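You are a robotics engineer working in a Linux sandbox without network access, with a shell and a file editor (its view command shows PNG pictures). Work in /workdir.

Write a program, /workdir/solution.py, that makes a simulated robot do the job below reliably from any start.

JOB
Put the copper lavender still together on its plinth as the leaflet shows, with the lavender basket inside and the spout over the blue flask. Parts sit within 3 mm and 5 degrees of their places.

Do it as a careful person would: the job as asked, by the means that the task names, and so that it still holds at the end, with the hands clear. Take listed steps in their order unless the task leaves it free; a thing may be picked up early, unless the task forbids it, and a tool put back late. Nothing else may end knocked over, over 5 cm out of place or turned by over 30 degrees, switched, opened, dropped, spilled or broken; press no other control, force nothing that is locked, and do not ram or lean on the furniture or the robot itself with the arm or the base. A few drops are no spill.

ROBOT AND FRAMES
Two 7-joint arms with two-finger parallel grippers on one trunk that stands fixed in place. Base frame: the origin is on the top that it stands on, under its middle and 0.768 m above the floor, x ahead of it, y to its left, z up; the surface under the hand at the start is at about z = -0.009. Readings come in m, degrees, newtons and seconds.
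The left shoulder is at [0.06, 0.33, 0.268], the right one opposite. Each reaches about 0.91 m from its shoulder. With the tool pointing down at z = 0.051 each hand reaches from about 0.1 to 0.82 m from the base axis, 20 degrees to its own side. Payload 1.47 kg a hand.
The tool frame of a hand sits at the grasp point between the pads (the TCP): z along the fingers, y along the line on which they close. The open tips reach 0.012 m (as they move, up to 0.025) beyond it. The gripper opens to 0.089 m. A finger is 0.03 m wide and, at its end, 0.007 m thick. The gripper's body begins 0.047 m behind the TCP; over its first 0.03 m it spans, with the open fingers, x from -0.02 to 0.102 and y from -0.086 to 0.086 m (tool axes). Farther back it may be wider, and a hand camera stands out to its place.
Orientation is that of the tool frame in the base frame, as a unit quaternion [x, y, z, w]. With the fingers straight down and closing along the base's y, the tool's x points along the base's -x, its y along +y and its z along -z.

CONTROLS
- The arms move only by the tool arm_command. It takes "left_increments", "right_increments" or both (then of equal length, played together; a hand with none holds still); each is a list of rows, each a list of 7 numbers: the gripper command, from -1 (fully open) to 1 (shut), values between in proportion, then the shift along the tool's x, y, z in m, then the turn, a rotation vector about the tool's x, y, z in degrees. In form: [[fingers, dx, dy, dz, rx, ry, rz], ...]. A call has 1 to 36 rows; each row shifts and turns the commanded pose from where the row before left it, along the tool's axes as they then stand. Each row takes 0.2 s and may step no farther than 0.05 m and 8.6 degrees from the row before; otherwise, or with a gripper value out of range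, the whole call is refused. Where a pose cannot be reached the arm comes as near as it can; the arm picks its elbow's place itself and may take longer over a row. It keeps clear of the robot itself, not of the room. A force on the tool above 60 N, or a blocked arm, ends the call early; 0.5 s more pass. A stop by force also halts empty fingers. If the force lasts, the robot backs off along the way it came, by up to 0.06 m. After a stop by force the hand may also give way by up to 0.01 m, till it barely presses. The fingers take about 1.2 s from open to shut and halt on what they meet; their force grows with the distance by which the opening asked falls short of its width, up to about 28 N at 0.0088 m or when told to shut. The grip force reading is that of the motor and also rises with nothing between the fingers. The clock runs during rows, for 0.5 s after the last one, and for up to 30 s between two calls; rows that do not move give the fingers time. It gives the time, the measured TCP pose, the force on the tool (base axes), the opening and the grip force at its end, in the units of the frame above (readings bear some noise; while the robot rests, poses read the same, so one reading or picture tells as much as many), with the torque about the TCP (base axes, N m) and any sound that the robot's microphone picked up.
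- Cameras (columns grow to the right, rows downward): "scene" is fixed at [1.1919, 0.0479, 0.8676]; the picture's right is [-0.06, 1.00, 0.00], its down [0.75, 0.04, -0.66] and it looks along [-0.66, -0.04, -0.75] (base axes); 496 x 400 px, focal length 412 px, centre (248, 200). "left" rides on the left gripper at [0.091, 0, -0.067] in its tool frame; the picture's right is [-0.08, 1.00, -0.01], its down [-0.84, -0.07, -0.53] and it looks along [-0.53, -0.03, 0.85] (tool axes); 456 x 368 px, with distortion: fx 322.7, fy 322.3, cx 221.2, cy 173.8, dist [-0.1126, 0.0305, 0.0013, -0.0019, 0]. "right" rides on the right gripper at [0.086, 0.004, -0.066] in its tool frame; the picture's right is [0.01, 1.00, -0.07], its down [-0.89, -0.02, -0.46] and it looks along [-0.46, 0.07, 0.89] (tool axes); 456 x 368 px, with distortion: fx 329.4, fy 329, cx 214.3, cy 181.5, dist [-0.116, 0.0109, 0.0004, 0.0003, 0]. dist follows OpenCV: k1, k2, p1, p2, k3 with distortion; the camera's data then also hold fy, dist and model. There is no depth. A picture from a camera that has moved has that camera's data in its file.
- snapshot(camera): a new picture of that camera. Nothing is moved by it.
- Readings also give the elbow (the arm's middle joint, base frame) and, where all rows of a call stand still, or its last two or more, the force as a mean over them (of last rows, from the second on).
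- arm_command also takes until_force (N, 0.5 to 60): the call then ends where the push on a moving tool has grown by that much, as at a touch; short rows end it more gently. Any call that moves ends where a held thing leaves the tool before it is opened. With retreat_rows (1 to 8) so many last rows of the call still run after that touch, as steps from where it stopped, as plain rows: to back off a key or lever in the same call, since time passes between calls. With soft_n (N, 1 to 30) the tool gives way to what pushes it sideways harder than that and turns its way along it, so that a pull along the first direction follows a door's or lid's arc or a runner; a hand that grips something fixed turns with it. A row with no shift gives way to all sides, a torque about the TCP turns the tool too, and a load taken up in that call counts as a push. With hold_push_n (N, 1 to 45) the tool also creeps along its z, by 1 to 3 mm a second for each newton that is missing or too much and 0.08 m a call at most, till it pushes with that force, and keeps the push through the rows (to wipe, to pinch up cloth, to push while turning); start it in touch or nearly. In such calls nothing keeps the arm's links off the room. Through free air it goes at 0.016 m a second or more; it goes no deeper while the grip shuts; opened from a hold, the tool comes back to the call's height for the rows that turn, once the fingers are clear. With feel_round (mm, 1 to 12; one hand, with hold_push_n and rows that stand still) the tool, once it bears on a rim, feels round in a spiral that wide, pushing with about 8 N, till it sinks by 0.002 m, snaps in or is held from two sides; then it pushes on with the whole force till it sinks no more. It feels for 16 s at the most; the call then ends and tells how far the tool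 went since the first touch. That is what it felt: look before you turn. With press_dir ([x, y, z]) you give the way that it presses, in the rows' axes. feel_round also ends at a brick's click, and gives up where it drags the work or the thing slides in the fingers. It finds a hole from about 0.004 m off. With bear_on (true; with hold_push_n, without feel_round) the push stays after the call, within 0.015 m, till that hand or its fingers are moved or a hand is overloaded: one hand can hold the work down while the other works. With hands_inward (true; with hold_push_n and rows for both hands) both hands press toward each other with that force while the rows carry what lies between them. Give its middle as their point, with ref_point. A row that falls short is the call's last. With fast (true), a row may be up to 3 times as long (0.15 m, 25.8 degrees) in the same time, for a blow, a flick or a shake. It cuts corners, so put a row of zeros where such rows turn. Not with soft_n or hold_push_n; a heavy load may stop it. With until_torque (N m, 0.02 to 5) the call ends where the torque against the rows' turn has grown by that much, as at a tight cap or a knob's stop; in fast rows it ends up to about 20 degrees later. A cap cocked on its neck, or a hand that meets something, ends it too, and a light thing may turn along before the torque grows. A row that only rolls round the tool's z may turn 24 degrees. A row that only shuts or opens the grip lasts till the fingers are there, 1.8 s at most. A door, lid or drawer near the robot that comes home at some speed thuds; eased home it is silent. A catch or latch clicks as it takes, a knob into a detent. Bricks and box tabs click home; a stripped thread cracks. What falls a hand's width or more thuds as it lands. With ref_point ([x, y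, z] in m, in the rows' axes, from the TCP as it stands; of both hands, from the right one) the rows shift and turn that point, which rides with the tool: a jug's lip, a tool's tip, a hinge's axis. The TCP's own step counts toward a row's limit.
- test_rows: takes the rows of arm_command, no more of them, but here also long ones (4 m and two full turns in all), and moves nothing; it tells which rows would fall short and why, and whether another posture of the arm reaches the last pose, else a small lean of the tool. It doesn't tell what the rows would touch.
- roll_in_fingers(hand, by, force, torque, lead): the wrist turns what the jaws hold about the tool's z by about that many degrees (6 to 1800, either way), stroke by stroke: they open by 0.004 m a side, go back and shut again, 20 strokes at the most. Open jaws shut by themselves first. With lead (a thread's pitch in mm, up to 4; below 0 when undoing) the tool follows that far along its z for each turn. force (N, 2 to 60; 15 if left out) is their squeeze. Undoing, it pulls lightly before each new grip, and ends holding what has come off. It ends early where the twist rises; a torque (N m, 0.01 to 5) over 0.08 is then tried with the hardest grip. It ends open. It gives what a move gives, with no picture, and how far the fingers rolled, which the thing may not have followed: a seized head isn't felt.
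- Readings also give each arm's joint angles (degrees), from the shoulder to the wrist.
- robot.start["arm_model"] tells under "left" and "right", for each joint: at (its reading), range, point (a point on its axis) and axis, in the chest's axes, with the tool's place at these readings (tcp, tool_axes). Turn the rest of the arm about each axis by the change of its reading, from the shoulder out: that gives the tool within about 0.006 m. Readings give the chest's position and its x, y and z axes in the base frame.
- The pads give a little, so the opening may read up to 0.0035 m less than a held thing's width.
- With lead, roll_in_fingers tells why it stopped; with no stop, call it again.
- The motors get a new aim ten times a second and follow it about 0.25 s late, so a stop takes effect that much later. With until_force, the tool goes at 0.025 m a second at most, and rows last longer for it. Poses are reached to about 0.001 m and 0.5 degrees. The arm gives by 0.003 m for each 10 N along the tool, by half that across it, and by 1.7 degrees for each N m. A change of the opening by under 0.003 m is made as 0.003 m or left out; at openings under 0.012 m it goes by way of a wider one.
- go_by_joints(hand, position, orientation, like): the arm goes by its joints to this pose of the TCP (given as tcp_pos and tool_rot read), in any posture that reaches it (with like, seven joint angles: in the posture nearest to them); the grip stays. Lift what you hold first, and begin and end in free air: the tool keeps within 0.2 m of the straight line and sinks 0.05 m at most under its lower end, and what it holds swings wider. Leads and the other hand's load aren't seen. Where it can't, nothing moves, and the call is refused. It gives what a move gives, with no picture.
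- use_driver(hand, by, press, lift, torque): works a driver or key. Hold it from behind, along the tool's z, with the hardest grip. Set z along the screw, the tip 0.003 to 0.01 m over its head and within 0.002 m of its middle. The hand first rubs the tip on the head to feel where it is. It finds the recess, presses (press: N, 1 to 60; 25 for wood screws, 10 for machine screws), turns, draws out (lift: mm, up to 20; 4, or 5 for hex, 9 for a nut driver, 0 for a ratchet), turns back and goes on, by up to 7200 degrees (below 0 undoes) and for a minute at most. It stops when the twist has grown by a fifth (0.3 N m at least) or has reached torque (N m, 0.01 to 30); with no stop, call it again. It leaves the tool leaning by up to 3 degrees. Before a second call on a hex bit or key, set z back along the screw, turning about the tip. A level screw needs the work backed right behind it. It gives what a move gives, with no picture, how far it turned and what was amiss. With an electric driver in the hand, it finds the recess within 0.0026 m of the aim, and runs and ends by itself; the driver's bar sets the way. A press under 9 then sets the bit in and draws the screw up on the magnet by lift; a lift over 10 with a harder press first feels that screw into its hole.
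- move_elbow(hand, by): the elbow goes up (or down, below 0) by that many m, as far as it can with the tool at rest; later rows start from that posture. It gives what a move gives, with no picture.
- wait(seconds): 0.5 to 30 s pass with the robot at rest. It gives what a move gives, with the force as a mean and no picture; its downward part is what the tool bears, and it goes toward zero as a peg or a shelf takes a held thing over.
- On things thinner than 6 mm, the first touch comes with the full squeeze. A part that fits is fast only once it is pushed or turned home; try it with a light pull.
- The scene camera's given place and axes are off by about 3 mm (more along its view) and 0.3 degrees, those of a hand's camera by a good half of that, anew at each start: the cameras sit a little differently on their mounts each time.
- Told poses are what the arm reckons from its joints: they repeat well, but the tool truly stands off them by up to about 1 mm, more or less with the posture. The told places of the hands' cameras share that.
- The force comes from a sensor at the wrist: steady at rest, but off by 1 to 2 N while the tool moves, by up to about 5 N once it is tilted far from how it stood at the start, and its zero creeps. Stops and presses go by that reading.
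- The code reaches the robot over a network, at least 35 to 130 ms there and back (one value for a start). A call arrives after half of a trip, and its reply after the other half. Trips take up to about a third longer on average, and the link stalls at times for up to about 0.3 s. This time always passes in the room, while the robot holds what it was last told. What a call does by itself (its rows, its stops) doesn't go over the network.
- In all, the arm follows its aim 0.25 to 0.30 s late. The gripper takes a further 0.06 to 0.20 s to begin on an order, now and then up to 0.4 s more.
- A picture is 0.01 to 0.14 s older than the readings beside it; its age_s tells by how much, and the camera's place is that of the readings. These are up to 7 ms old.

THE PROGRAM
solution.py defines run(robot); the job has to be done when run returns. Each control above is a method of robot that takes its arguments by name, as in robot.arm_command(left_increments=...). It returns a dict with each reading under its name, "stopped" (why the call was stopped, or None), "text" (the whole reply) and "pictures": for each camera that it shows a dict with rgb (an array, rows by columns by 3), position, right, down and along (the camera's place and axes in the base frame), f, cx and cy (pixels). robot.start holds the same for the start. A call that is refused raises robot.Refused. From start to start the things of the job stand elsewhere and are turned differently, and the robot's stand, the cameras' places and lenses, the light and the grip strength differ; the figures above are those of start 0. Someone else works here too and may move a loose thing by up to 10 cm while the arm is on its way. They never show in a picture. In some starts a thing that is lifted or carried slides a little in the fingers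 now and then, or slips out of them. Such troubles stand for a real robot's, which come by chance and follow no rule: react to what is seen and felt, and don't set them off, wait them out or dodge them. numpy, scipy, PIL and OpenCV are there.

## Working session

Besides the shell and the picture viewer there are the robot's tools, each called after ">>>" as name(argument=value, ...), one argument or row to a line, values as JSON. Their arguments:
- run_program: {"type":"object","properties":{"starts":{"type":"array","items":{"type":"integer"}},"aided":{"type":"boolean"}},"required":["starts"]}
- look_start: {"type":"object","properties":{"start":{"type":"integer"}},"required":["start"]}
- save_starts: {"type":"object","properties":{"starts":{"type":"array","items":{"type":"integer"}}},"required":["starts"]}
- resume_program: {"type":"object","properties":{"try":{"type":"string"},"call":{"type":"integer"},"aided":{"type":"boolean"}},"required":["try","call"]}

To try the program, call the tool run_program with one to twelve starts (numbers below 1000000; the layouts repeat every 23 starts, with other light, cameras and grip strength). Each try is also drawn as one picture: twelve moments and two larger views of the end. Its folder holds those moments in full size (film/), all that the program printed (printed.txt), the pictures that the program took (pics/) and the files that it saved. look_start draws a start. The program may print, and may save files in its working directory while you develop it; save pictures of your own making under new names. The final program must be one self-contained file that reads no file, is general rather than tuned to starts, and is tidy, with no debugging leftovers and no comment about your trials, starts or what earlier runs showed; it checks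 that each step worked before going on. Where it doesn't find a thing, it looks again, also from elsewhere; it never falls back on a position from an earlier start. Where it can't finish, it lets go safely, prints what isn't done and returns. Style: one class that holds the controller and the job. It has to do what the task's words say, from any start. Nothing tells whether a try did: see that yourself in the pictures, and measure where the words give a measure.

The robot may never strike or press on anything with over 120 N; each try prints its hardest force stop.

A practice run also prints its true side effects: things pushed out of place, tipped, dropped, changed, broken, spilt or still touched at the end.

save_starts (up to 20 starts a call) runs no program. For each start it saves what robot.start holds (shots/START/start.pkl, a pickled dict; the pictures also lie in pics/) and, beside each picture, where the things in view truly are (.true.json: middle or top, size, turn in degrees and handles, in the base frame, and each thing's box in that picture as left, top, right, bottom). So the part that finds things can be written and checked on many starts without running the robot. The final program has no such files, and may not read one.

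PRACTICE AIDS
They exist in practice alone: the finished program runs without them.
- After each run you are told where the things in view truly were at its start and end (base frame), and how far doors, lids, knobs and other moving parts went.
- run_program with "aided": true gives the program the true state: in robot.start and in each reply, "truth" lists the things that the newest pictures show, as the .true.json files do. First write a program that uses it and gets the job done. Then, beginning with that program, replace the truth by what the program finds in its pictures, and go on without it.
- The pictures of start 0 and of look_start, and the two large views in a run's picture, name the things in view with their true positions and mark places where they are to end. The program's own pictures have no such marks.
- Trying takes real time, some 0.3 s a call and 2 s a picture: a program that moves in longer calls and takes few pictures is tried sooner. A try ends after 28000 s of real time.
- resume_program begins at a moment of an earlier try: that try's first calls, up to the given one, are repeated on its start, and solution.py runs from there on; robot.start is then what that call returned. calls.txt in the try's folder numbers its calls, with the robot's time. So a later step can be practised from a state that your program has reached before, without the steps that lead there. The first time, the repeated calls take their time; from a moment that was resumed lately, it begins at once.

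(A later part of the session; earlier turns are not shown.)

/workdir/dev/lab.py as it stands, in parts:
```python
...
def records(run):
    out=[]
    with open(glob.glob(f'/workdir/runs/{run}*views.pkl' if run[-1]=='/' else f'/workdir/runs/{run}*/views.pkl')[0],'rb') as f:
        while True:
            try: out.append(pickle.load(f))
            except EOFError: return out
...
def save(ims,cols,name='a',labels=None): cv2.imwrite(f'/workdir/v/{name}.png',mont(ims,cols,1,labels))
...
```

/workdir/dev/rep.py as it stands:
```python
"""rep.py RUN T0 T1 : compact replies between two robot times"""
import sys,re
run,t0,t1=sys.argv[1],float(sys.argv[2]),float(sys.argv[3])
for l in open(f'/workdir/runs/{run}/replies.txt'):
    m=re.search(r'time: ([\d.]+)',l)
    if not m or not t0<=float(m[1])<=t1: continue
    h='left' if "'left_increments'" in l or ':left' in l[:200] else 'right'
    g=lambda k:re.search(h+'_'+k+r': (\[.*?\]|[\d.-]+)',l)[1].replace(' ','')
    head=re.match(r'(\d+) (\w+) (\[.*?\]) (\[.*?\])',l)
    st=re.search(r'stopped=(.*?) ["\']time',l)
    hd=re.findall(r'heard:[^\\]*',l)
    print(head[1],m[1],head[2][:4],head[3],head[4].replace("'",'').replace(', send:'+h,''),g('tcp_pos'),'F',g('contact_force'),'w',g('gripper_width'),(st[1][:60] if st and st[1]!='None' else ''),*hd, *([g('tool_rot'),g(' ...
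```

```bash
cd /workdir && cat src/43_track.py src/45_job.py
```

```text
    # ------------------------------------------------------------ keeping track

    def find_station(self, views):
        """Finds the board with the plinth, looking from above as well if need be."""
        for hand in (*HANDS, None):
            self.scale, self.mount_fix = np.ones(2), {camera: np.eye(4) for camera in self.mount_fix}
            guess = (self.spot_station(views), doubt_of(15, 6, 0.01, 3))
            self.poses = self.fit(views, {"station": guess}, (8, 5, 3, 2, 1.5, 1), calibrate=True)
            if self.agreement("station", views, self.poses["station"]).mean() > POOR_MATCH:
                return
            if hand:
                above = frame((0.55, 0, 0.42)) @ hand_attitude(180, -30)
                self.go_by_joints(hand, above)
                views.append(self.snapshot(hand))
                self.go_by_joints(hand, parking(hand))
        self.poses = {}
        raise Mishap("the plinth was not found")

    def sweep(self):
        """Pictures of the whole board from above."""
        views = []
        for side in (-1, 1):
            for x, y in ((380, 30), (330, -150), (120, -110)):
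                with suppress(Mishap):
                    views.append(self.look(self.on_station((side * x, y, 0))[:3, 3], 0.4, 5))
        for hand in HANDS:
            self.park(hand)
        return views + [self.snapshot("scene")]

    def survey(self):
        """Finds everything, and measures the kit's size and how the cameras sit."""
        views = [self.make_view(*shown) for shown in self.robot.start["pictures"].items()]
        for hand in HANDS:
            self.swing_over(hand, parking(hand))
            self.mounts[hand] = inverse(self.tool(hand)) @ self.snapshot(hand).told
        views.append(self.snapshot("scene"))
        self.find_station(views)
        self.learn_colours(views)
        self.take_stock(views, ["leaflet"])
        views = self.sweep()
        self.calibrate(views, ["station"])
        self.learn_colours(views)
        self.take_stock(views, SEARCH_ORDER)
        for hand in HANDS:
            close = []
            for x, slant in ((-20, 0), (-60, 30), (0, 45)):
                with suppress(Mishap):
                    close.append(self.look(self.on_station((x, 0, 40))[:3, 3], 0.25, slant, [hand], close))
            views += close
        self.calibrate(views, ["station"])
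        self.calibrate(views, [name for name in self.poses if name != "leaflet"], (1.5, 1, 0.7, 0.6))

    def calibrate(self, views, names, spreads=(6, 4, 2.5, 1.5, 1, 0.7)):
        guesses = {name: (self.poses[name], doubt_of(4, 4, 2 if name in PARTS else 0.01, 1)) for name in names}
        self.poses.update(self.fit(views, guesses, spreads, calibrate=True))

    def lose(self, name):
        self.seated.discard(name)
        if name in self.poses:
            self.last_seen[name] = self.middle(name, self.poses.pop(name))

    def take_stock(self, views, names, near=None):
        for name in names:
            self.lose(name)
        for name in names:
            match = self.search(name, views, near)
            if match.quality > POOR_MATCH:
                self.poses[name] = match.pose

    def notice_moves(self, view):
        """Notes the parts that a picture no longer shows in their places; tells whether there are any."""
        gone = []
        for name in PARTS:
            if name in self.poses and COVERED_BY.get(name) not in self.placed:
                inner, paints, _ = probes(name)
                points = moved(self.poses[name] @ self.size_of(name), inner)
                others = {other: pose for other, pose in self.poses.items() if other != name}
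                shown = self.unhidden(view, points, others)
                if (shown.mean() > 0.6 and self.paint_at(view, points[None, shown], paints[shown])[0] < 0.12
                        and self.agreement(name, [view], self.poses[name], spread=2).mean() < POOR_MATCH):
                    gone.append(name)
        for name in gone:
            if name in self.placed:
                self.shaken = True
            else:
                self.lose(name)
        return any(name not in self.placed for name in gone)

    def seek(self, name, widely):
        """Looks for a part about where it was last seen and then, if widely, everywhere."""
        if name in self.last_seen:
            near = self.ground(self.in_station([self.last_seen[name]]))[0]
            views = [self.look(near, 0.36, 5)]
            views.append(self.look(near, 0.36, 35, unlike=views))
            self.take_stock(views, [name], near)
            del self.last_seen[name]
        if widely and name not in self.poses:
            self.take_stock(self.sweep(), [other for other in SEARCH_ORDER if other not in self.placed])

    def close_views(self, name):
        """Pictures of a part from close by and from the sides that show its pose best."""
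        views, pose = [], self.poses[name]
        target = self.middle(name, pose)
        for _ in range(5 if name == "coil" and tilt_of(pose) < 35 else 0):
            views.append(self.look(target, 0.2, 15, unlike=views, along=[pose[:3, :3] @ PAST_THE_CUP]))
            fitted = self.match(name, views, pose, doubt_of(4, 1, 2, 1)).pose
            spun, lead = self.spun(name, views, fitted)
            if lead > CLEAR_LEAD or (name in self.seated and angle_between(spun, self.poses[name]) < 10):
                break
            pose = spun
        views = views or [self.look(target, 0.2, 5 if target[2] < 0.08 else 25)]
        broadside = [side * pose[:3, 1] - UP for side in (-1, 1)] if name == "pipe" else None
        for slant in (45, 35) if name in KEYED else (45,):
            views.append(self.look(target, 0.2, slant, unlike=views, along=broadside))
        return views

    def levelled(self, name, pose):
        """The nearest pose in which a part stands flat, or the pipe lies flat or stands in its pegs."""
        if name == "pipe" and tilt_of(pose) < 35:
            return self.on_station(PIPE_REST)
        axis = pose[:3, 1 if name == "pipe" else 2]
        righting = unit(np.cross(axis * np.copysign(1, axis[2]), UP)) * np.arccos(min(abs(axis[2]), 1))
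        attitude = turn_about(np.zeros(3), righting) @ frame(axes=pose[:3, :3])
        spot = self.ground(self.in_station([self.middle(name, pose)]))
        spot[:, 2] = (self.place_of(name)[2, 3] if self.in_seat(name, pose)
                      else min(spot[0, 2], self.poses["station"][2, 3]))
        return self.resting(name, attitude, spot)[0]

    def inspect(self, name):
        """Measures a part's pose from close by; tells whether it is there."""
        views, pose = self.close_views(name), self.poses[name]
        options = dict(anchors=["station"], slack=0.5 * MM)
        spin = name != "coil" or name not in self.seated
        match = self.match(name, views, pose, doubt_of(4, 3, 6, 6 if spin else 0.05), spin, **options)
        as_left = name in self.seated and not self.differs(name, match.pose, 4 * MM, 6)
        if match.quality < (FAINT_MATCH if as_left else FAIR_MATCH) or tilt_of(match.pose) > 8:
            other = self.search(name, views, self.middle(name, pose))
            if other.quality > match.quality + 0.05 * np.sign(tilt_of(other.pose) - tilt_of(match.pose) + 8):
                match = other
            if match.quality < POOR_MATCH + (0 if self.in_seat(name, match.pose) else 0.06):
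                self.lose(name)
                return False
        pose, flat = match.pose, self.levelled(name, match.pose)
        if not self.differs(name, flat, *((5 * MM, 9) if name == "pipe" else (3 * MM, 5)), known=pose):
            doubt = doubt_of(2, 1 if self.in_seat(name, pose) else 0.2, 0.01, 0.3 if spin else 0.05)
            pose = self.fit(views, {name: (flat, doubt)}, **options)[name]
        if name not in KEYED:
            pose = pose @ turn("z", np.degrees(np.arctan2(pose[2, 1], pose[2, 0])))
        if not spin:
            spun, lead = self.spun(name, views, pose)
            pose = spun if lead > CLEAR_LEAD and angle_between(spun, pose) > 8 else pose
        self.poses[name] = pose
        self.notice_moves(views[-1])
        return name in self.poses

    def locate(self, name):
        """Finds a part's exact pose, wherever it has got to."""
        self.decoys = []
        for attempt in range(4):
            if attempt > 1 and name in self.last_seen:
                self.decoys.append(self.last_seen.pop(name))
            if name not in self.poses:
                self.seek(name, widely=True)
            self.poses.setdefault(name, self.place_of(name))
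            if self.inspect(name):
                return
        raise Mishap(f"the {name} was not found")

    def place_of(self, name):
        return self.on_station(PARTS[name].place)

    def in_seat(self, name, pose):
        return np.linalg.norm((pose - self.place_of(name))[:2, 3]) < 0.02

    def differs(self, name, pose, shift, angle, known=None):
        """Whether a pose is further than that from a part's known pose."""
        known = self.poses[name] if known is None else known
        turned = (angle_between(pose, known) if name in KEYED
                  else np.degrees(np.linalg.norm(pose[:3, 2] - known[:3, 2])))
        return np.linalg.norm(self.middle(name, pose) - self.middle(name, known)) > shift or turned > angle

    def misfit(self, name):
        """How far a part is from its place, as a share of what the job allows.

        Its seat sets its height, so that only a plainly wrong height counts.
        """
        pose, place = self.poses[name], self.place_of(name)
        shift = np.linalg.norm((self.middle(name, pose) - self.middle(name, place)) * [1, 1, 0.7])
        angle = angle_between(pose, place) if name in KEYED else tilt_of(pose)
        return max(shift / ALLOWED_SHIFT, angle / ALLOWED_ANGLE)

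    def sits_well(self, name):
        """Whether a part is in its place with a margin, which shrinks with each try at it."""
        tries = self.moves[name]
        spout_off = abs(yaw_of(inverse(self.place_of(name)) @ self.poses[name])) * (name == "cooling pot")
        share = min((0.75 if name == "pipe" else 0.55) + 0.1 * tries, 1)
        return self.misfit(name) < share and spout_off < 1.2 + 0.8 * tries

    def overview(self):
        """Pictures of the plinth and the still from three sides."""
        views = []
        for x in (FIRE_X, FLASK_X - 40, 0):
            views.append(self.look(self.on_station((x, 0, 110))[:3, 3], 0.3, 50, unlike=views))
        return views

    def track_station(self, views):
        """Follows the board, with all that is on it, if it has been pushed; tells whether it has."""
        known = self.poses["station"]
        pose = self.fit(views, {"station": (known, doubt_of(6, 0.01, 0.01, 1.5))}, (8, 5, 3, 2, 1, 0.7))["station"]
        before, after = (self.agreement("station", views, either).mean() for either in (known, pose))
        pushed = after > before and (np.linalg.norm((pose - known)[:3, 3]) > 2 * MM
                                     or angle_between(pose, known) > 0.6)
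        for name in set(self.poses) - {"leaflet"} if pushed else ():
            self.poses[name] = pose @ inverse(known) @ self.poses[name]
        return pushed

    def check_still(self):
        """Looks over what has been built from the top down, and strikes off what is out of place."""
        views = self.overview()
        self.track_station(views)
        for name in reversed(PARTS):
            if name not in self.placed or COVERED_BY.get(name) in self.placed:
                continue
            pose = self.poses[name]
            match = self.match(name, views, pose, doubt_of(2, 1, 2, 0.05 if name == "coil" else 2),
                               name == "cooling pot", anchors=["station"], slack=0.5 * MM)
            if match.quality < FAINT_MATCH or self.differs(name, match.pose, 2.5 * MM, 4):
                if not self.inspect(name) or self.misfit(name) > 1:
                    self.placed.remove(name)
        self.shaken = False

    # ------------------------------------------------------------ handling

    def aim_for(self, name):
        """A part's place, shifted towards where the parts that take it really stand."""
        def mouth(below):
            return moved(self.poses[below] @ self.size_of(below), [0, 0, HEIGHT[below]])

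        place, below = self.place_of(name), PARTS[name].on
        if name == "pipe":
            neck, cup = mouth("dome"), mouth("coil")
            yaw = np.degrees(np.arctan2(*(cup - neck)[1::-1]))
            return frame([*(neck + cup)[:2] / 2, place[2, 3]]) @ turn("z", yaw)
        if below != "station":
            place[:2, 3] += 0.5 * (mouth(below)[:2] - place[:2, 3])
        return place

    def last_look(self, name, hand):
        """A part's pose as seen on the way in, unless it or a neighbour has just been moved."""
        self.rest(hand)
        view, pose = self.snapshot(hand), self.poses[name]
        match = self.match(name, [view], pose, doubt_of(0.05 if name == "pipe" else 3, 0.05, 0.01, 0.01),
                           slack=0.3 * MM if name == "pipe" else 1e-5)
        if match.quality < POOR_MATCH or np.linalg.norm((match.pose - pose)[:3, 3]) > 4 * MM:
            seen_twice, self.doubted = np.linalg.norm((self.doubted - pose)[:3, 3]) < 2 * MM, pose
            if not seen_twice:
                raise Mishap(f"the {name} does not look to be where it was")
            return pose
        if self.notice_moves(view) or self.notice_moves(self.snapshot("scene")):
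            raise Mishap("a part is no longer where it was")
        return match.pose

    def take_hold(self, name, hand, grasp, pose):
        """Goes in from close by and closes the fingers on a part; gives the record of the hold."""
        tool = pose @ grasp.tool
        if self.lower(hand, tool, 8, pace=0.005) > 3 * MM:
            self.shunned.append((hand, tool))
            raise Mishap(f"the hand met something on its way to the {name}")
        self.settle_at(hand, tool)
        self.set_fingers(hand, 0)
        self.rest(hand)
        if abs(self.opening(hand) - grasp.width) > 4.5 * MM:
            self.shunned.append((hand, tool))
            self.let_go(hand, grasp.wide)
            raise Mishap(f"the fingers did not close on the {name} as they should")
        sunk = self.in_seat(name, pose) or (name == "pipe" and tilt_of(pose) < 35)
        depth = PARTS[name].sink * MM * sunk
        return SimpleNamespace(name=name, hand=hand, width=self.opening(hand), origin=pose, depth=depth,
                               taken=inverse(grasp.tool), grip=inverse(grasp.tool),
                               squarely=tilt_of(pose) < 1 and not self.held)

    def pick(self, name, hand, grasp):
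        """Takes a part and lifts it clear."""
        self.park(other_hand(hand))
        self.set_fingers(hand, grasp.wide)
        self.travel(hand, backed(self.poses[name] @ grasp.tool, APPROACH))
        self.held = self.take_hold(name, hand, grasp, self.last_look(name, hand))
        way = [lifted(self.tool(hand), self.held.depth + HOVER)] if self.held.depth else self.way_out(hand)
        self.drive(hand, way, pace=0.008)
        self.see_held()

    def hand_over(self, meeting, grasp):
        """Passes the load to the other hand, high above the work."""
        held, taker = self.held, other_hand(self.held.hand)
        self.travel(held.hand, meeting @ inverse(held.grip))
        self.set_fingers(taker, 0.05)
        self.travel(taker, backed(meeting @ grasp.tool, 0.16))
        self.rest(taker)
        self.see_held([self.snapshot(taker)])
        try:
            self.drive(taker, [backed(self.poses[held.name] @ grasp.tool, APPROACH)], pace=0.02)
            self.held = self.take_hold(held.name, taker, grasp, self.poses[held.name])
            self.held.origin, self.held.depth = self.on_station(PIPE_REST), PARTS["pipe"].sink * MM
            self.let_go(held.hand, 0.04)
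        finally:
            free = other_hand(self.held.hand) if self.held else taker
            self.drive(free, [backed(self.tool(free), 0.13)], pace=0.02)
            self.park(free)

    def see_held(self, views=()):
        """Measures how the load sits in the fingers, and gives the hand's picture."""
        held = self.held
        self.rest(held.hand)
        tool, views = self.tool(held.hand), [self.snapshot(held.hand), *views]
        blind = held.name == "pipe" and len(views) == 1
        spread = np.array([0.01, 0.4, 0.01, 0.5, 0.01, 0.3] if blind else
                          [1, 0.4, 1.5, 0.5, 1.5, 0.05] if len(views) < 3 else [1, 0.4, 1.5, 3, 1.5, 1])
        axes = np.kron(np.diag([MM, np.radians(1)]), tool[:3, :3]) * spread
        best = None
        for slide, pitch in SLIDES:
            guess = tool @ frame(-slide * MM * tool[2, :3]) @ turn("y", pitch) @ held.grip
            match = self.match(held.name, views, guess, axes @ axes.T, slack=1e-5)
            if not best or match.quality > best.quality + 0.05:
                best = match
            if best.quality > FAIR_MATCH + 0.1 or blind:
                break
        sag = (tool @ held.taken - best.pose)[2, 3]
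        if -6 * MM < sag < 1.5 * MM and len(views) == 1:
            axes[2] *= 0.01
            best = self.match(held.name, views, lifted(best.pose, sag), axes @ axes.T, slack=1e-5)
        held.seen = best.quality > POOR_MATCH
        if held.seen:
            held.grip = inverse(tool) @ best.pose
        self.poses[held.name] = tool @ held.grip
        return views[0]

    def lower(self, hand, tool, force, pace):
        """Feels its way to a pose; gives how far from it the tool is held up."""
        left = np.linalg.norm((self.tool(hand) - tool)[:3, 3])
        for _ in range(5):
            stopped = self.drive(hand, [tool], pace=pace, until_force=force)
            before, left = left, np.linalg.norm((self.tool(hand) - tool)[:3, 3])
            if not stopped or before - left < 0.7 * MM:
                break
        return left

    def put(self, goal, sink):
        """Sets the load down at a goal, which it enters by sink, and lets go once it bears."""
        held = self.held
        hand, overshoot = held.hand, (8 if sink else 16) * MM
        leeway = (4.5 if sink > 8 * MM else 3.2 if sink else 7) * MM
        self.travel(hand, lifted(goal, sink + HOVER) @ inverse(held.grip))
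        for attempt, nudge in enumerate(NUDGES):
            before, view = held.grip, self.see_held()
            if angle_between(before, held.grip) > 4:
                self.straighten(goal, sink)
                view = self.see_held()
            if attempt in (1, 5) or held.name == "pipe" or not held.seen:
                rolled = held.name == "pipe" and (attempt or not held.squarely)
                hidden = held.name != "pipe" and not held.seen
                view = self.see_held(self.side_views((0, 2) if rolled else (2,) if hidden else (0,)))
            self.fit([view], {}, (2.5, 1.5, 1, 0.7), anchors=["station", *self.placed], slack=0.4 * MM)
            tool = frame((np.r_[nudge, 0] * MM - view.slack) * [1, 1, 0]) @ goal @ inverse(held.grip)
            self.settle_at(hand, lifted(tool, sink + 5 * MM))
            above = lifted(tool, min(sink + 5 * MM, 8 * MM))
            if (self.lower(hand, above, 5, pace=0.003) < 2.5 * MM
                    and 1.5 * MM < self.lower(hand, lifted(tool, -overshoot), 5, pace=0.002) < overshoot + leeway):
                self.poses[held.name] = self.tool(hand) @ held.grip
                (self.seated.add if sink else self.seated.discard)(held.name)
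                self.let_go(hand, held.width + RELEASE)
                return
            self.drive(hand, [lifted(tool, sink + HOVER)], pace=0.008)
        raise Mishap(f"the {held.name} did not go down into its seat")

    def straighten(self, goal, sink):
        """Turns the hand to make up for a load that has turned in it, if there is room for that."""
        held = self.held
        tools = [backed(goal @ inverse(held.grip), 3 * MM)]
        joints, (reached,) = solve(self.arms[held.hand], tools)
        gap = self.gaps(held.hand, tools, joints, held.width + RELEASE, self.surroundings(held.hand))[0]
        if not reached or gap < 2 * MM:
            raise Mishap(f"the {held.name} has turned in the fingers")
        self.travel(held.hand, lifted(goal, sink + HOVER) @ inverse(held.grip))

    def side_views(self, skews):
        """Pictures of the load from the free hand, across the fingers or so far askew to that."""
        tool, free = self.tool(self.held.hand), other_hand(self.held.hand)
        pose = tool @ self.held.grip
        target = self.middle(self.held.name, pose) - 0.01 * UP
        axes, views = (pose if self.held.name == "pipe" else tool)[:3, :2], []
        for skew in skews:
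            try:
                sights = unit(grid((-skew, skew), (-1, 1))) @ axes.T - 0.5 * UP
                views.append(self.look(target, 0.26, 30, [free], along=sights))
            except Mishap:
                if not self.held:
                    raise
        self.park(free)
        return views

    def let_go(self, hand, opening):
        if self.held and self.held.hand == hand:
            self.held = None
        self.set_fingers(hand, opening)
        self.rest(hand)
        self.drive(hand, [backed(self.tool(hand), 0.05)], pace=0.012)

    def recover(self):
        """Puts back what is held and draws the hands back from whatever they are near."""
        try:
            if self.held:
                self.put(self.held.origin, self.held.depth)
        except Mishap:
            if self.held:
                name, hand = self.held.name, self.held.hand
                self.held, self.shaken = None, True
                self.lose(name)
                self.lower(hand, lifted(self.tool(hand), -self.tool(hand)[2, 3]), 5, pace=0.004)
                self.let_go(hand, self.opening(hand) + RELEASE)
        self.note(self.robot.wait(seconds=1.5))
        for hand in HANDS:
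            tool = backed(self.tool(hand), 0.04)
            joints, (reached,) = solve(self.arms[hand], [tool], self.joints(hand))
            if tool[2, 3] < 0.3 and reached and self.clearance(hand)([tool], joints)[0] > 0:
                self.drive(hand, [tool], pace=0.012)

    # ------------------------------------------------------------ the job

    def advance(self, name):
        """One step with the next part: ticks it off if it is in place, else moves it on."""
        strayed = name not in self.poses
        self.locate(name)
        if self.sits_well(name):
            self.placed.append(name)
            return
        if name in self.seated and self.misfit(name) > 1 and self.track_station(self.overview()):
            return
        for other in self.neighbours(name) if strayed else ():
            if other in self.poses:
                self.inspect(other)
        if name in self.poses:
            self.move_on(name)

    def move_on(self, name):
        """Makes the next move with a part, or else with one that is on top of it or in the way."""
        later = list(PARTS)[list(PARTS).index(name) + 1:]
        on_top = [other for other in later if other in self.placed and name != "flask"
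                  and (other == "pipe" or PARTS[other].place[0] == PARTS[name].place[0])]
        for other in [other for other in self.last_seen if other not in self.poses]:
            self.seek(other, widely=False)
        if on_top:
            name = on_top[-1]
            self.placed.remove(name)
        plan = self.plan_aside(name) if on_top else self.plan_move(name)
        if plan.cost == np.inf:
            plan = self.plan_clearing(name)
        self.pick(plan.name, plan.hand, plan.grasp)
        if plan.then:
            self.hand_over(plan.goal, plan.then.grasp)
            plan = plan.then
        self.put(plan.goal, plan.sink)
        self.moves[plan.name] += 1

    def build(self):
        """Puts the parts on in the leaflet's order until all are seen to be in place."""
        self.survey()
        steps = Counter()
        while len(self.placed) < len(PARTS) or self.shaken:
            name = next((name for name in PARTS if name not in self.placed), "last check")
            steps[name] += 1
            if steps[name] > 12:
                raise Mishap(f"too many tries were needed for the {name}")
            try:
                if self.shaken and self.placed:
                    self.check_still()
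                else:
                    self.advance(name)
                    self.shaken = len(self.placed) == len(PARTS)
            except Mishap as mishap:
                print(f"Trying again: {mishap}.")
                self.recover()

    def work(self):
        try:
            self.build()
        except (Mishap, self.robot.Refused) as trouble:
            missing = ", ".join(name for name in PARTS if name not in self.placed) or "the last check"
            print(f"Giving up: {trouble}. Not done: {missing}.")
            self.recover()
        for hand in HANDS if self.poses else ():
            try:
                self.park(hand)
            except Mishap as mishap:
                print(f"Not parked: {mishap}.")


def run(robot):
    StillBuilder(robot).work()
```

```bash
cd /workdir && cat src/30_arm.py; grep -n -i -B2 -A22 "leaflet" src/10_shapes.py | head -120; grep -n -i leaflet src/4*.py src/2*.py; cat dev/lab.py
```

```text
# ---------------------------------------------------------------- arms

FULL_OPENING = 0.089
RELEASE = 0.010
HOVER = 0.015
APPROACH = 0.07
ARMS_APART = 0.022
NEIGHBOURHOOD = 0.2
ABOVE_ALL = 0.37
TWISTED = 100
MEETING = (0.45, 0, 0.38)
FINGERS_DOWN = frame(axes=np.diag([-1.0, 1.0, -1.0]))
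JOINT_LOW = np.array([-150, -85, -120, 34, -150, -75, -163])
JOINT_HIGH = np.array([150, 100, 120, 166, 150, 150, 163])
MAST = [(0, 0, 0.05, 0.07)] + [(-0.16 * up, 0, 0.1 + up, 0.025) for up in np.arange(0, 0.8, 0.03)]


def hand_attitude(heading, lean):
    """Fingers down and the camera facing the heading; lean tips the fingers that way."""
    return turn("z", heading) @ turn("y", -lean) @ FINGERS_DOWN


def parking(hand):
    side = 1 if hand == "left" else -1
    return frame((0.32, 0.52 * side, 0.42)) @ hand_attitude(180 + 35 * side, 0)


def other_hand(hand):
    return HANDS[hand == "left"]


def arm_from(model, chest, hand):
    points = moved(chest, model["point"])
    return SimpleNamespace(
        at=np.array(model["at"]), points=points, shoulder=points[0],
        axes=unit(np.array(model["axis"])) @ chest[:3, :3].T,
        tool=chest @ frame(model["tcp"], Rotation.from_matrix(model["tool_axes"]).as_matrix().T),
        mirror=np.array([-1, 1, -1, 1, -1, 1, -1]) if hand == "left" else np.ones(7))


def forward(arm, joints):
    """Tool poses, joint points and joint axes for rows of joint angles."""
    angles = np.radians(np.atleast_2d(joints) - arm.at)
    turned, shift = np.tile(np.eye(3), (len(angles), 1, 1)), np.zeros((len(angles), 3))
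    points, axes = [], []
    for point, axis, angle in zip(arm.points, arm.axes, angles.T[..., None, None]):
        points.append(turned @ point + shift)
        axes.append(turned @ axis)
        cross = np.cross(np.eye(3), axis)
        turned = turned @ (np.eye(3) + np.sin(angle) * cross + (1 - np.cos(angle)) * (cross @ cross))
        shift = points[-1] - turned @ point
    motion = np.tile(np.eye(4), (len(angles), 1, 1))
    motion[:, :3, :3], motion[:, :3, 3] = turned, shift
    return motion @ arm.tool, np.stack(points, 1), np.stack(axes, 1)


def solve(arm, tools, seed=None):
    """Joint angles with the elbow up for tool poses, and which poses are reached."""
    tools = np.asarray(tools)
    joints = np.tile([0.0, 10, 0, 110, 0, 60, 0], (len(tools), 1))
    if seed is None:
        wrist = tools[:, :3, 3] - 0.247 * tools[:, :3, 2] - arm.shoulder
        joints[:, 0] = np.degrees(np.arctan2(wrist[:, 1], wrist[:, 0]))
        heading = np.degrees(np.arctan2(-tools[:, 0, 1], tools[:, 1, 1]))
        joints[:, 6] = (joints[:, 0] - heading) % 360 - 180
        joints *= arm.mirror
    else:
        joints[:] = seed
    busy = np.arange(len(tools))
    for _ in range(18):
        reached, points, axes = forward(arm, joints[busy])
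        twist = tools[busy, :3, :3] @ reached[:, :3, :3].transpose(0, 2, 1)
        miss = np.hstack([tools[busy, :3, 3] - reached[:, :3, 3],
                          0.3 * Rotation.from_matrix(twist).as_rotvec()])
        rates = np.concatenate([np.cross(axes, reached[:, None, :3, 3] - points), 0.3 * axes], 2)
        square = rates.transpose(0, 2, 1) @ rates + 2e-4 * np.eye(6)
        step = np.degrees(rates @ np.linalg.solve(square, miss[..., None]))[..., 0]
        step *= 20 / np.abs(step).max(1, keepdims=True).clip(20)
        unsolved = np.linalg.norm(miss, axis=1) > 1e-4
        busy = busy[unsolved]
        joints[busy] = np.clip(joints[busy] + step[unsolved], JOINT_LOW, JOINT_HIGH)
        if not len(busy):
            break
    return joints, ~np.isin(np.arange(len(tools)), busy)


def unflipped(joints):
    """The same posture, told with the upper arm not twisted half round."""
    if abs(joints[2]) < TWISTED:
        return joints
    return np.r_[joints[0] % 360 - 180, -joints[1], joints[2] % 360 - 180, joints[3:]]


def strain(joints):
    """A cost for postures that are twisted, folded up or stretched out."""
    _, lift, swivel, elbow, roll, _, spin = np.moveaxis(joints, -1, 0)
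    return ((spin / 150) ** 4 + (roll / 90) ** 2 + (swivel / 70) ** 2
            + (np.maximum(55 - elbow, 0) / 15) ** 2 + (np.maximum(elbow - 152, 0) / 10) ** 2
            + (np.maximum(-50 - lift, 0) / 25) ** 2)


def arm_balls(arm, joints):
    """Balls (x, y, z, radius) round the links: 6 for shoulder and upper arm, then forearm and wrist."""
    tools, points, axes = forward(arm, joints)
    shoulder, elbow, wrist = points[:, 0], points[:, 3], points[:, 4]
    forearm = axes[:, 4] * np.sum((elbow - wrist) * axes[:, 4], 1, keepdims=True)
    outward = -arm.mirror[0] * axes
    balls = [(shoulder + 0.07 * axes[:, 1] + share * (elbow - shoulder), 0.065) for share in (0, 0.25)]
    balls += [(shoulder + share * (elbow - shoulder), 0.075) for share in (0.25, 0.5, 0.75, 1)]
    balls += [(wrist + share * forearm, 0.058) for share in np.linspace(1, 0.125, 8)]
    balls += [(centre + 0.06 * outward[:, 3], 0.052) for centre in np.linspace(elbow, wrist + 0.68 * forearm, 3)]
    balls += [(wrist + share * forearm + 0.05 * outward[:, 5], 0.046) for share in (0, 0.13, 0.26)]
    balls += [(wrist, 0.075)]
    balls += [(tools[:, :3, 3] - back * tools[:, :3, 2], 0.06) for back in (0.26, 0.22, 0.18)]
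    return np.stack([np.c_[centre, np.full(len(centre), radius)] for centre, radius in balls], 1)


def ball_gap(points, balls):
    """The distance from each point to the nearest of the balls."""
    squared = (np.sum(points ** 2, -1)[..., None] - 2 * points @ balls[:, :3].T
               + np.sum(balls[:, :3] ** 2, 1))
    return (np.sqrt(np.abs(squared)) - balls[:, 3]).min(-1)


def backed(tool, distance):
    return tool @ frame((0, 0, -distance))


def lifted(pose, height):
    return frame(UP * height) @ pose


class Mishap(Exception):
    """A step did not work out; the text tells what was seen or felt."""


56-PIPE_REST = (28.7, -153.5, 3.7)
57-PEGS = [(PIPE_REST[0] + side * PIPE_HALF, PIPE_REST[1]) for side in (-1, 1)]
58:LEAFLET_LEAN = 31.0
59-
60-# The spout and the coil's lead-in show which way these otherwise round parts are turned.
61-POINTERS = {
62-    "cooling pot": tube("brass", 3, [(37, 0, 18), (70, 0, 14.2), (75, 0, 13.4), (76.9, 0, 10),
63-                                     (76.9, 0, 4)]),
64-    "coil": tube("copper", 2.7, [(28.9, 0.5, 55.4), (24.9, 12, 55.1), (10.9, 10, 62), (0, 0, 67.9)]),
65-}
66-PAST_THE_CUP = (-0.3, -0.13, -1)
67-
68-SHAPES = {
69-    "station": [
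70-        BOARD, PLINTH,
71-        seat(FIRE_X, 25.1, 27.4, DECK_Z, 22.6),
72-        seat(FIRE_X, 48.0, 50.8, DECK_Z, 23.4),
73-        seat(FLASK_X, 20.5, 22.7, DECK_Z, 22.6),
74-        seat(STAND_X, 37.8, 40.9, STAND_Z, 89.5),
75-        lathe("wood", [(0, DECK_Z), (26.6, DECK_Z), (14.3, 25), (14.3, 72), (40.9, 78.3),
76-                       (40.9, STAND_Z), (0, STAND_Z)], (STAND_X, 0), "contour"),
77-        sleeve("wood", 7.3, 12.1, 0, 66.9, at=PEGS[0]),
78-        sleeve("wood", 7.3, 12.1, 0, 14.6, at=PEGS[1])],
79:    "leaflet": [box("paper", (-210, 0, 0), (210, 2, 299))],
80-    "burner": [
81-        lathe("brass", [(0, 0), (23.9, 0), (23.9, 18.1), (6.8, 21.1), (6.8, 29.1), (0, 29.1)]),
82-        sleeve("paper", 0, 3.1, 29.1, 34.2, lines="contour")],
83-    "fire ring": [sleeve("iron", 43.1, 46.1, 0, 51.8, lines="contour")],
84-    "boiler": [
85-        lathe("copper", [(0, 0), (41, 0), (41, 7),
86-                         *curve((46.8, 7), (51.8, 17), (53.3, 29), (49.2, 42), (39.8, 53), (28.2, 60.5)),
87-                         (28.2, 77.1), (25.5, 77.1), (25.5, 57.8), (49, 30), (36, 3), (0, 3)])],
88-    "column": [
89-        lathe("copper", [(0, 0), (22.8, 0), (22.8, 10.3), (27.4, 10.3), (27.4, 55), (28.3, 60),
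90-                         (28.3, 64), (25.6, 64), (23.6, 59), (23.6, 12.5), (0, 12.5)])],
91-    "basket": [
92-        sleeve("lavender", 0, 22.55, 0, 31.5, lines="contour"),
93-        lathe("brass", [(0, 31.5), (2.5, 31.5), (2.5, 46.5), (6.3, 49.5), (6.3, 62.9), (5, 65.4),
94-                        (0, 65.4)], lines="contour")],
95-    "dome": [
96-        lathe("copper", [(0, 0), (22.7, 0), (22.7, 11.5),
97-                         *curve((29, 11.5), (34.2, 20), (36, 29), (31.2, 40), (19.1, 51), (10.9, 60)),
98-                         (11, 76.7), (8.5, 76.7), (5.8, 73.4), (5.8, 64), (0, 64)])],
99-    "flask": [
100-        lathe("blue", [(0, 0), (18.9, 0), (18.9, 27.5), (11.2, 37.4), (12, 47.4), (8.2, 47.4),
101-                       (8.2, 20), (0, 20)], lines="contour")],
--
214-    """Points just within a thing, their paints, and points just off it, in a shuffled order."""
215-    points, normals, paints = SKINS[name]
216:    if name == "leaflet":
217-        on_rim = normals[:, 1] == 0
218-        points, normals, paints = points[on_rim], 3 * normals[on_rim], paints[on_rim]
219-    outward = np.sum(normals * unit(points - [0, 0, HEIGHT[name] / 2]), 1) > -0.2
220-    chosen = np.random.default_rng(0).permutation(np.flatnonzero(outward | (name == "pipe")))[:90]
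221-    return (points - 1.5 * normals)[chosen], paints[chosen], (points + 7 * normals)[chosen]
222-
223-
224-@cache
225-def attitudes(name, upset):
226-    """The ways a thing may be turned on a top: standing, or else leaning, lying or upended."""
227:    yaws = [turn("z", yaw) for yaw in range(0, 360, 10 if name in ("pipe", "leaflet") else 20)]
228-    if not upset:
229-        return yaws if name == "pipe" else [np.eye(4)]
230:    if name == "leaflet":
231:        return [yaw @ turn("x", -LEAFLET_LEAN) for yaw in yaws]
232-    if name == "pipe":
233-        return [yaw @ turn("x", tip) for yaw in yaws for tip in (-90, -55, 55, 90)]
234-    return ([yaw @ turn("y", 20) for yaw in yaws[::3]] + [yaw @ turn("y", 50) for yaw in yaws[::2]]
235-            + [yaw @ turn("y", tip) for yaw in yaws for tip in (85, 115)] + [turn("y", 180)])
236-
237-
238-def beyond(piece, places):
239-    """How far places lie outside of a box's footprint; below zero within it."""
240-    return np.maximum(piece.low - places, places - piece.high)[..., :2].max(-1)
241-
242-
243-def share_within(name, places):
244-    """The share of places, given in a part's model, that lie well within its round hull."""
245-    within = np.zeros(len(places), bool)
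246-    for piece in (piece for piece in SHAPES[name] if piece.kind == "lathe"):
247-        radii = np.max(piece.solid * np.arange(piece.solid.shape[1]), 1) / 4
248-        girths = [np.interp(places[:, 2] + dz, np.arange(len(radii)) / 4, radii, 0, 0) for dz in (-3, 3)]
249-        within |= np.hypot(*places[:, :2].T) < np.minimum(*girths) - 1.5
250-    return within.mean()
251-
252-
253-def ray_span(low, high, points, rays):
--
351-COIL_Z = POT_Z + 3.8
352-
353:# In the leaflet's order.
354-PARTS = {
355-    "burner": part(FIRE_X, SEAT_Z, "station", 6, grip(47.4, 13.5, 4.5, 9, 130)),
356-    "fire ring": part(FIRE_X, SEAT_Z, "station", 35, grip(5.9, 40, 14, 22, 45, at=(0, 43.3))),
357-    "boiler": part(FIRE_X, BOILER_Z, "fire ring", 9, grip(55.8, 69, 7, 62, 110)),
358-    "column": part(FIRE_X, COLUMN_Z, "boiler", 12, grip(55.8, 46, 14, 20, 130)),
359-    "basket": part(FIRE_X, COLUMN_Z + 15, "column", 50,
360-                   grip(13.3, 60, 5.5, 54.5, 30), grip(45, 18, 8, 4, 130, cost=3), by_the_ends(65.4)),
361-    "dome": part(FIRE_X, COLUMN_Z + 53, "column", 26,
362-                 grip(21.5, 69, 7, 61.5, 30), grip(72, 29, 9, 14, 130, cost=3), by_the_ends(76.7)),
363-    "flask": part(FLASK_X, SEAT_Z, "station", 6, grip(37.5, 20, 8, 9, 130), by_the_ends(47.4)),
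364-    "cooling pot": part(STAND_X, POT_Z, "station", 6,
365-                        grip(72.5, 54, 14, 28, 130, yaws=range(60, 301, 15))),
366-    "coil": part(STAND_X, COIL_Z, "cooling pot", 69,
367-                 grip(21.6, 108, 9, 80, 45), grip(62, 30, 10, 4, 130, cost=3)),
368-    "pipe": part(FIRE_X + PIPE_HALF, COIL_Z + 100.6, "coil", 18,
369-                 grip(10.2, 86, 10, 60, 30, spare=24, yaws=(0, 180)),
370-                 by_the_tube(PIPE_HALF, 45, 0), by_the_tube(-25, 91.2, 101.4), by_the_tube(25, 81.1, 101.4)),
371-}
372-KEYED = ("cooling pot", "coil", "pipe")
373-
374-# Once the second part is seen in its place, it answers for the first, which it hides or rests on.
375-COVERED_BY = {"burner": "boiler", "fire ring": "boiler", "boiler": "column", "column": "dome",
--
378-
379-# The plainest things come first, so that they are not mistaken for the others.
380:SEARCH_ORDER = ("leaflet", "flask", "basket", "burner", "fire ring", "boiler", "cooling pot", "dome",
381-                "coil", "column", "pipe")
382-
383-# How a part may have shifted in the fingers: mm downward, and degrees about their closing line.
src/41_seeing.py:20:        wide, high = (1, 1) if name == "leaflet" else self.scale
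src/42_finding.py:67:        if name == "leaflet":
src/43_track.py:39:        self.take_stock(views, ["leaflet"])
src/43_track.py:51:        self.calibrate(views, [name for name in self.poses if name != "leaflet"], (1.5, 1, 0.7, 0.6))
src/43_track.py:213:        for name in set(self.poses) - {"leaflet"} if pushed else ():
src/45_job.py:234:        """Puts the parts on in the leaflet's order until all are seen to be in place."""
"""offline lab: loads the program's source and logged views"""
from util import *
import glob,time
np.set_printoptions(precision=2,suppress=True,linewidth=170)
exec(''.join(open(f).read() for f in sorted(glob.glob('/workdir/src/*.py'))))
NAMES={'spirit burner':'burner','iron fire ring':'fire ring','copper boiler':'boiler','copper column':'column','lavender basket':'basket','onion dome':'dome','blue essence flask':'flask','cooling pot':'cooling pot','cooling coil':'coil','swan neck pipe':'pipe','still plinth':'station','leaflet':'leaflet'}
def tpose(t):
    n=NAMES[t['name']]; P=frame(t['centre'])@turn('z',t['yaw'])
    if n=='leaflet': return P@frame([0,-t['size'][1]/2,-t['size'][2]/2])@turn('x',-LEAFLET_LEAN)
    return P@frame([-(t['size'][0]-t['size'][1])/2 if n=='cooling pot' else 0,0,-t['size'][2]/2])
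def builder(st=0):
    return StillBuilder(SimpleNamespace(start=start(st)))
def records(run):
    out=[]
    with open(glob.glob(f'/workdir/runs/{run}*views.pkl' if run[-1]=='/' else f'/workdir/runs/{run}*/views.pkl')[0],'rb') as f:
        while True:
            try: out.append(pickle.load(f))
            except EOFError: return out
def view_of(b,r):
    p=dict(r['pic'],rgb=cv2.imdecode(r['pic']['rgb'],1)); b.reading=r['reading']
    v=b.make_view(r['camera'],p); v.rgb=p['rgb']; v.rec=r; return v
def tscale(T):
    return np.array(scales({t['name']:t for t in T.values()}))
def overlay(b,view,names,poses,size=380,crop=True,dots=True):
    P=[];W=[]
    for n in names:
        pts,tg=b.seen_outline(view,n,poses)[:2]
        if len(pts)<3: continue
        pl,px,nr=b.drawn(view,n,poses[n],pts,tg); P.append(px); W.append(nearest_edges(view,px,nr,0.8)[1])
    if not P: P=[np.array([[0,0],view.size])]; W=[np.zeros(2)]
    P=np.vstack(P); W=np.concatenate(W)
    lo,hi=(P.min(0)-8,P.max(0)+8) if crop is True else (np.zeros(2),view.size*1.) if crop is False else crop
    c=(lo+hi)/2; k=size/(hi-lo).max(); s=-1 if view.camera!='scene' else 1
    M=np.array([[s*k,0,size/2-s*k*c[0]],[0,s*k,size/2-s*k*c[1]]])
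    im=cv2.warpAffine((255*(view.rgb[:,:,::-1]/255.)**0.75).astype(np.uint8),M,(size,size),flags=cv2.INTER_CUBIC)
    for p,w in zip(P@M[:,:2].T+M[:,2],W if dots else []): cv2.circle(im,tuple(np.int32(p*16)),14,(0,255,0) if w>0.4 else (255,0,255),-1,cv2.LINE_AA,4)
    return im
def around(view,pt,r):
    c=project(view,pt); h=r*view.focal[0]/np.linalg.norm(pt-view.pose[:3,3]); return (c-h,c+h)
def save(ims,cols,name='a',labels=None): cv2.imwrite(f'/workdir/v/{name}.png',mont(ims,cols,1,labels))
def err(b,n,P,T):
    if n not in T: return np.zeros(5)
    t=T[n]
    if n=='leaflet': c=b.middle(n,P)
    else: c=moved(P@b.size_of(n),[22.27 if n=='cooling pot' else 0,0,t['size'][2]/2/MM/b.scale[1]])
    return np.r_[(c-t['centre'])*1000,tilt_of(P)-t['tilt'],(yaw_of(P)-t['yaw']+180)%360-180 if n not in PARTS or n in KEYED else 0]
def calibrated():
    for s,st in zip((1,3,6,7,9,10),pickle.load(open('/workdir/dev/calib.pkl','rb'))):
        R=records('009_start%d/'%s); b=builder(s); b.scale=st[1]; b.start=s
        for h in HANDS: b.mount_fix[h]=frame(st[2][h][:3])@turn_about(np.zeros(3),st[2][h][3:])
        V=[view_of(b,r) for r in R[2:]]; T={**R[-1]['truth'],**R[2]['truth']}
        b.poses={n:tpose(t) for n,t in T.items()}; b.learn_colours([v for v in V if v.rec['tag'] in('scene','mid')])
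        yield b,V,T
def at(run,k,R=None):
    """builder in the logged state of view k, with colours learnt from the sweep"""
    R=R or records(run+'/'); b=builder(0); r=R[k]
    b.poses,b.scale,b.mount_fix,b.placed=dict(r['poses']),r['scale'],r['fix'],r['placed']
    b.held=r['held'] and SimpleNamespace(**r['held'])
    for x in R[:2]: b.mounts[x['camera']]=view_of(b,x).told; b.mounts[x['camera']]=inverse(b.tool(x['camera']))@b.mounts[x['camera']]
    b.learn_colours([view_of(b,x) for x in R[2:10]]); b.reading=r['reading']; vars(b).update(r.get('more',{}))
    return b,R
```

```bash
cd /workdir/dev && export OMP_NUM_THREADS=1 && cat > t1.py <<'E'
from lab import *
R=records('018_start67/')
last=None
ims=[];lab=[]
for k,r in enumerate(R):
    t=r['truth'].get('leaflet')
    s=(tuple(t['centre']),t['yaw'],t.get('tilt'),tuple(t['size'])) if t else None
    if s!=last: print(k,r['reading']['time'],r['camera'],r.get('tag'),s); last=s
sc=[(k,r) for k,r in enumerate(R) if r['camera']=='scene']
print([(k,r['reading']['time']) for k,r in sc])
for k,r in sc:
    if 240<r['reading']['time']<520:
        im=cv2.imdecode(r['pic']['rgb'],1)[:,:,::-1]
        ims.append(cv2.resize(im[20:260,256:496],None,fx=2,fy=2,interpolation=cv2.INTER_CUBIC)); lab.append(str(r['reading']['time']))
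save(ims,3,labels=lab)
E
python3 t1.py; python3 rep.py 018_start67 343 460 | cut -c1-260
```

```text
0 5.0 left survey: ((0.325, 0.534, 0.126), 60.0, 0, (0.42, 0.193, 0.265))
69 528.9 left see_held:flask ((0.244, 0.588, 0.126), 45.0, 0, (0.42, 0.193, 0.265))
[(2, 9.9), (9, 46.8), (19, 147.1), (27, 201.8), (35, 267.2), (43, 343.2), (51, 403.9), (59, 457.3), (67, 509.6), (76, 599.4), (83, 664.2), (93, 743.1), (103, 816.0)]
182 343.2 arm_ [2] [pick:column] [0.2823,-0.2371,0.1257] F [-0.2,0.2,-0.1] w 0.0699 
185 347.0 arm_ [14] [pick:column, lower:left] [0.2772,-0.2401,0.0576] F [0.2,0.0,0.4] w 0.0699 
186 347.8 arm_ [1] [pick:column] [0.2764,-0.2396,0.0572] F [0.4,-0.2,-0.1] w 0.0699 
187 348.6 arm_ [1] [pick:column] [0.2778,-0.2389,0.0571] F [0.0,0.4,0.0] w 0.0699 
188 349.4 arm_ [1] [pick:column] [0.2765,-0.2392,0.0565] F [-0.2,0.2,0.1] w 0.0699 
189 350.2 arm_ [1] [pick:column] [0.2772,-0.2393,0.0567] F [0.0,0.3,0.1] w 0.0699 
190 352.3 arm_ [2] [pick:column] [0.2771,-0.2393,0.0566] F [0.0,0.2,0.4] w 0.054 
191 353.8 arm_ [4] [pick:column] [0.2772,-0.2389,0.0868] F [-0.1,0.0,-1.3] w 0.054 
192 354.8 arm_ [2] [pick:column, see_held:column] [0.2772,-0.239,0.0865] F [0.0,0.1,-1.5] w 0.054 
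194 356.6 arm_ [2] [put:column] [0.277,-0.2388,0.1426] F [0.1,0.0,-1.1] w 0.054 
195 360.4 arm_ [15] [put:column] [0.3057,0.0805,0.2044] F [-0.3,-0.1,-1.2] w 0.054 
196 361.4 arm_ [2] [put:column, see_held:column] [0.3058,0.0801,0.2048] F [-0.2,0.0,-1.2] w 0.054 
198 362.8 arm_ [2] [put:column] [0.3064,0.0794,0.1946] F [0.4,0.1,-0.9] w 0.054 
199 363.6 arm_ [1] [put:column] [0.3048,0.0799,0.1943] F [0.1,-0.1,-0.7] w 0.054 
200 364.4 arm_ [1] [put:column] [0.3054,0.079,0.195] F [0.2,0.4,-1.1] w 0.054 
201 365.2 arm_ [1] [put:column] [0.3063,0.0796,0.1947] F [0.1,0.2,-0.9] w 0.054 
202 366.4 arm_ [3] [put:column, lower:left] [0.3052,0.0796,0.1852] F [0.2,0.5,-0.8] w 0.054 
203 368.2 arm_ [8] [put:column, lower:left] [0.3056,0.0786,0.179] F [0.0,0.0,0.5] w 0.054 stopped in row 6 (left hand): the force on the tool changed 
204 369.5 arm_ [5] [put:column, lower:left] [0.3056,0.0787,0.179] F [-0.2,0.3,0.8] w 0.054 stopped in row 4 (left hand): the force on the tool changed 
205 370.9 arm_ [2] [put:column] [0.3056,0.0786,0.1789] F [0.1,0.0,0.5] w 0.064 
206 372.5 arm_ [5] [put:column] [0.3087,0.0769,0.2289] F [0.1,0.2,-0.3] w 0.064 
207 375.6 arm_ [12] [inspect:column] [0.3184,0.5214,0.4176] F [-0.1,0.2,0.1] w 0.064 
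208 377.1 move [] [inspect:column, lift_elbow:left] [0.3186,0.5212,0.4173] F [-0.1,0.0,0.3] w 0.064 
209 381.1 go_b [] [inspect:column] [0.3202,-0.5203,0.4198] F [-0.3,0.1,-0.7] w 0.0887 
210 384.3 arm_ [12] [inspect:column] [0.3098,0.0795,0.2623] F [-0.1,0.0,-0.2] w 0.0887 
211 385.9 move [] [inspect:column, lift_elbow:left] [0.31,0.08,0.2623] F [-0.3,0.0,-0.3] w 0.0887 
212 386.9 arm_ [2] [inspect:column] [0.3098,0.08,0.2625] F [-0.1,0.2,-0.1] w 0.0887 
214 389.9 arm_ [11] [inspect:column] [0.3242,0.1162,0.2553] F [-0.2,0.5,0.2] w 0.0887 
215 390.9 arm_ [2] [inspect:column] [0.3243,0.1162,0.2553] F [0.0,0.2,0.0] w 0.0887 
217 394.4 arm_ [10] [inspect:basket] [0.6838,0.2606,0.1859] F [0.2,0.0,0.3] w 0.0887 
218 395.4 arm_ [2] [inspect:basket] [0.6833,0.2609,0.1855] F [0.0,0.0,-0.3] w 0.0887 
220 398.7 arm_ [12] [inspect:basket] [0.6944,0.3419,0.1682] F [0.0,0.0,0.1] w 0.0887 
221 399.7 arm_ [2] [inspect:basket] [0.6942,0.3424,0.1681] F [-0.3,0.1,0.0] w 0.0887 
223 402.9 arm_ [4] [pick:basket] [0.7097,0.2664,0.1501] F [-0.1,0.1,0.1] w 0.0289 
224 403.9 arm_ [2] [pick:basket] [0.7096,0.2668,0.1503] F [-0.1,0.2,0.0] w 0.0289 
227 407.7 arm_ [14] [pick:basket, lower:left] [0.7085,0.2672,0.0796] F [-0.2,-0.1,0.1] w 0.0289 
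228 408.5 arm_ [1] [pick:basket] [0.7079,0.2681,0.082] F [0.1,-0.2,0.0] w 0.0293 
229 409.3 arm_ [1] [pick:basket] [0.7085,0.2673,0.0803] F [0.0,-0.2,0.0] w 0.0289 
230 410.1 arm_ [1] [pick:basket] [0.7085,0.2674,0.0806] F [0.0,0.2,0.1] w 0.0289 
231 410.9 arm_ [1] [pick:basket] [0.708,0.2684,0.082] F [0.0,0.1,0.1] w 0.0293 
232 412.5 arm_ [2] [pick:basket] [0.7079,0.2684,0.0818] F [0.0,0.0,0.1] w 0.0127 
233 414.0 arm_ [4] [pick:basket] [0.7078,0.2683,0.1117] F [0.0,-0.1,-0.5] w 0.0127 
234 415.0 arm_ [2] [pick:basket, see_held:basket] [0.7079,0.2682,0.1114] F [-0.1,-0.1,-0.5] w 0.0127 
236 420.6 arm_ [22] [put:basket] [0.3022,0.08,0.2789] F [-0.2,-0.1,-0.2] w 0.0127 
237 421.6 arm_ [2] [put:basket, see_held:basket] [0.3026,0.0801,0.279] F [-0.2,0.1,-0.3] w 0.0127 
239 422.8 arm_ [1] [put:basket] [0.3039,0.08,0.2708] F [0.1,-0.1,-0.4] w 0.0127 
240 426.6 arm_ [16] [put:basket, lower:left] [0.3041,0.0795,0.226] F [0.0,0.2,-0.1] w 0.0127 
241 428.6 arm_ [9] [put:basket, lower:left] [0.305,0.0793,0.2184] F [0.0,0.2,0.7] w 0.0127 stopped in row 7 (left hand): the force on the tool changed 
242 429.9 arm_ [5] [put:basket, lower:left] [0.3044,0.0796,0.2183] F [-0.1,0.2,0.5] w 0.0127 stopped in row 3 (left hand): the force on the tool changed 
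243 431.3 arm_ [2] [put:basket] [0.3044,0.0796,0.2183] F [0.1,0.0,0.3] w 0.0228 
244 432.9 arm_ [5] [put:basket] [0.3038,0.0799,0.2682] F [0.2,-0.4,0.1] w 0.0228 
245 434.2 arm_ [3] [inspect:basket] [0.3109,0.0778,0.2782] F [-0.3,-0.1,0.5] w 0.0887 
246 435.2 arm_ [2] [inspect:basket] [0.3109,0.0777,0.278] F [-0.4,0.0,0.2] w 0.0887 
248 438.3 arm_ [11] [inspect:basket] [0.3356,0.1073,0.2701] F [-0.1,-0.1,0.3] w 0.0887 
249 439.3 arm_ [2] [inspect:basket] [0.3356,0.1073,0.2698] F [-0.2,-0.1,0.1] w 0.0887 
251 443.9 arm_ [16] [inspect:dome] [0.3406,-0.1313,0.1913] F [-0.3,0.4,-0.3] w 0.0887 
252 444.9 arm_ [2] [inspect:dome] [0.3411,-0.131,0.191] F [-0.5,0.2,0.1] w 0.0887 
254 449.1 arm_ [16] [inspect:dome] [0.4001,-0.1058,0.1741] F [-0.1,-0.3,-0.3] w 0.0887 
255 450.1 arm_ [2] [inspect:dome] [0.4002,-0.1058,0.1736] F [-0.3,0.0,-0.2] w 0.0887 
257 456.3 arm_ [19] [pick:dome] [0.3434,-0.1574,0.1588] F [-0.4,-0.2,-0.1] w 0.0369 
258 457.3 arm_ [2] [pick:dome] [0.3434,-0.1571,0.159] F [-0.2,-0.2,0.0] w 0.0369 
```

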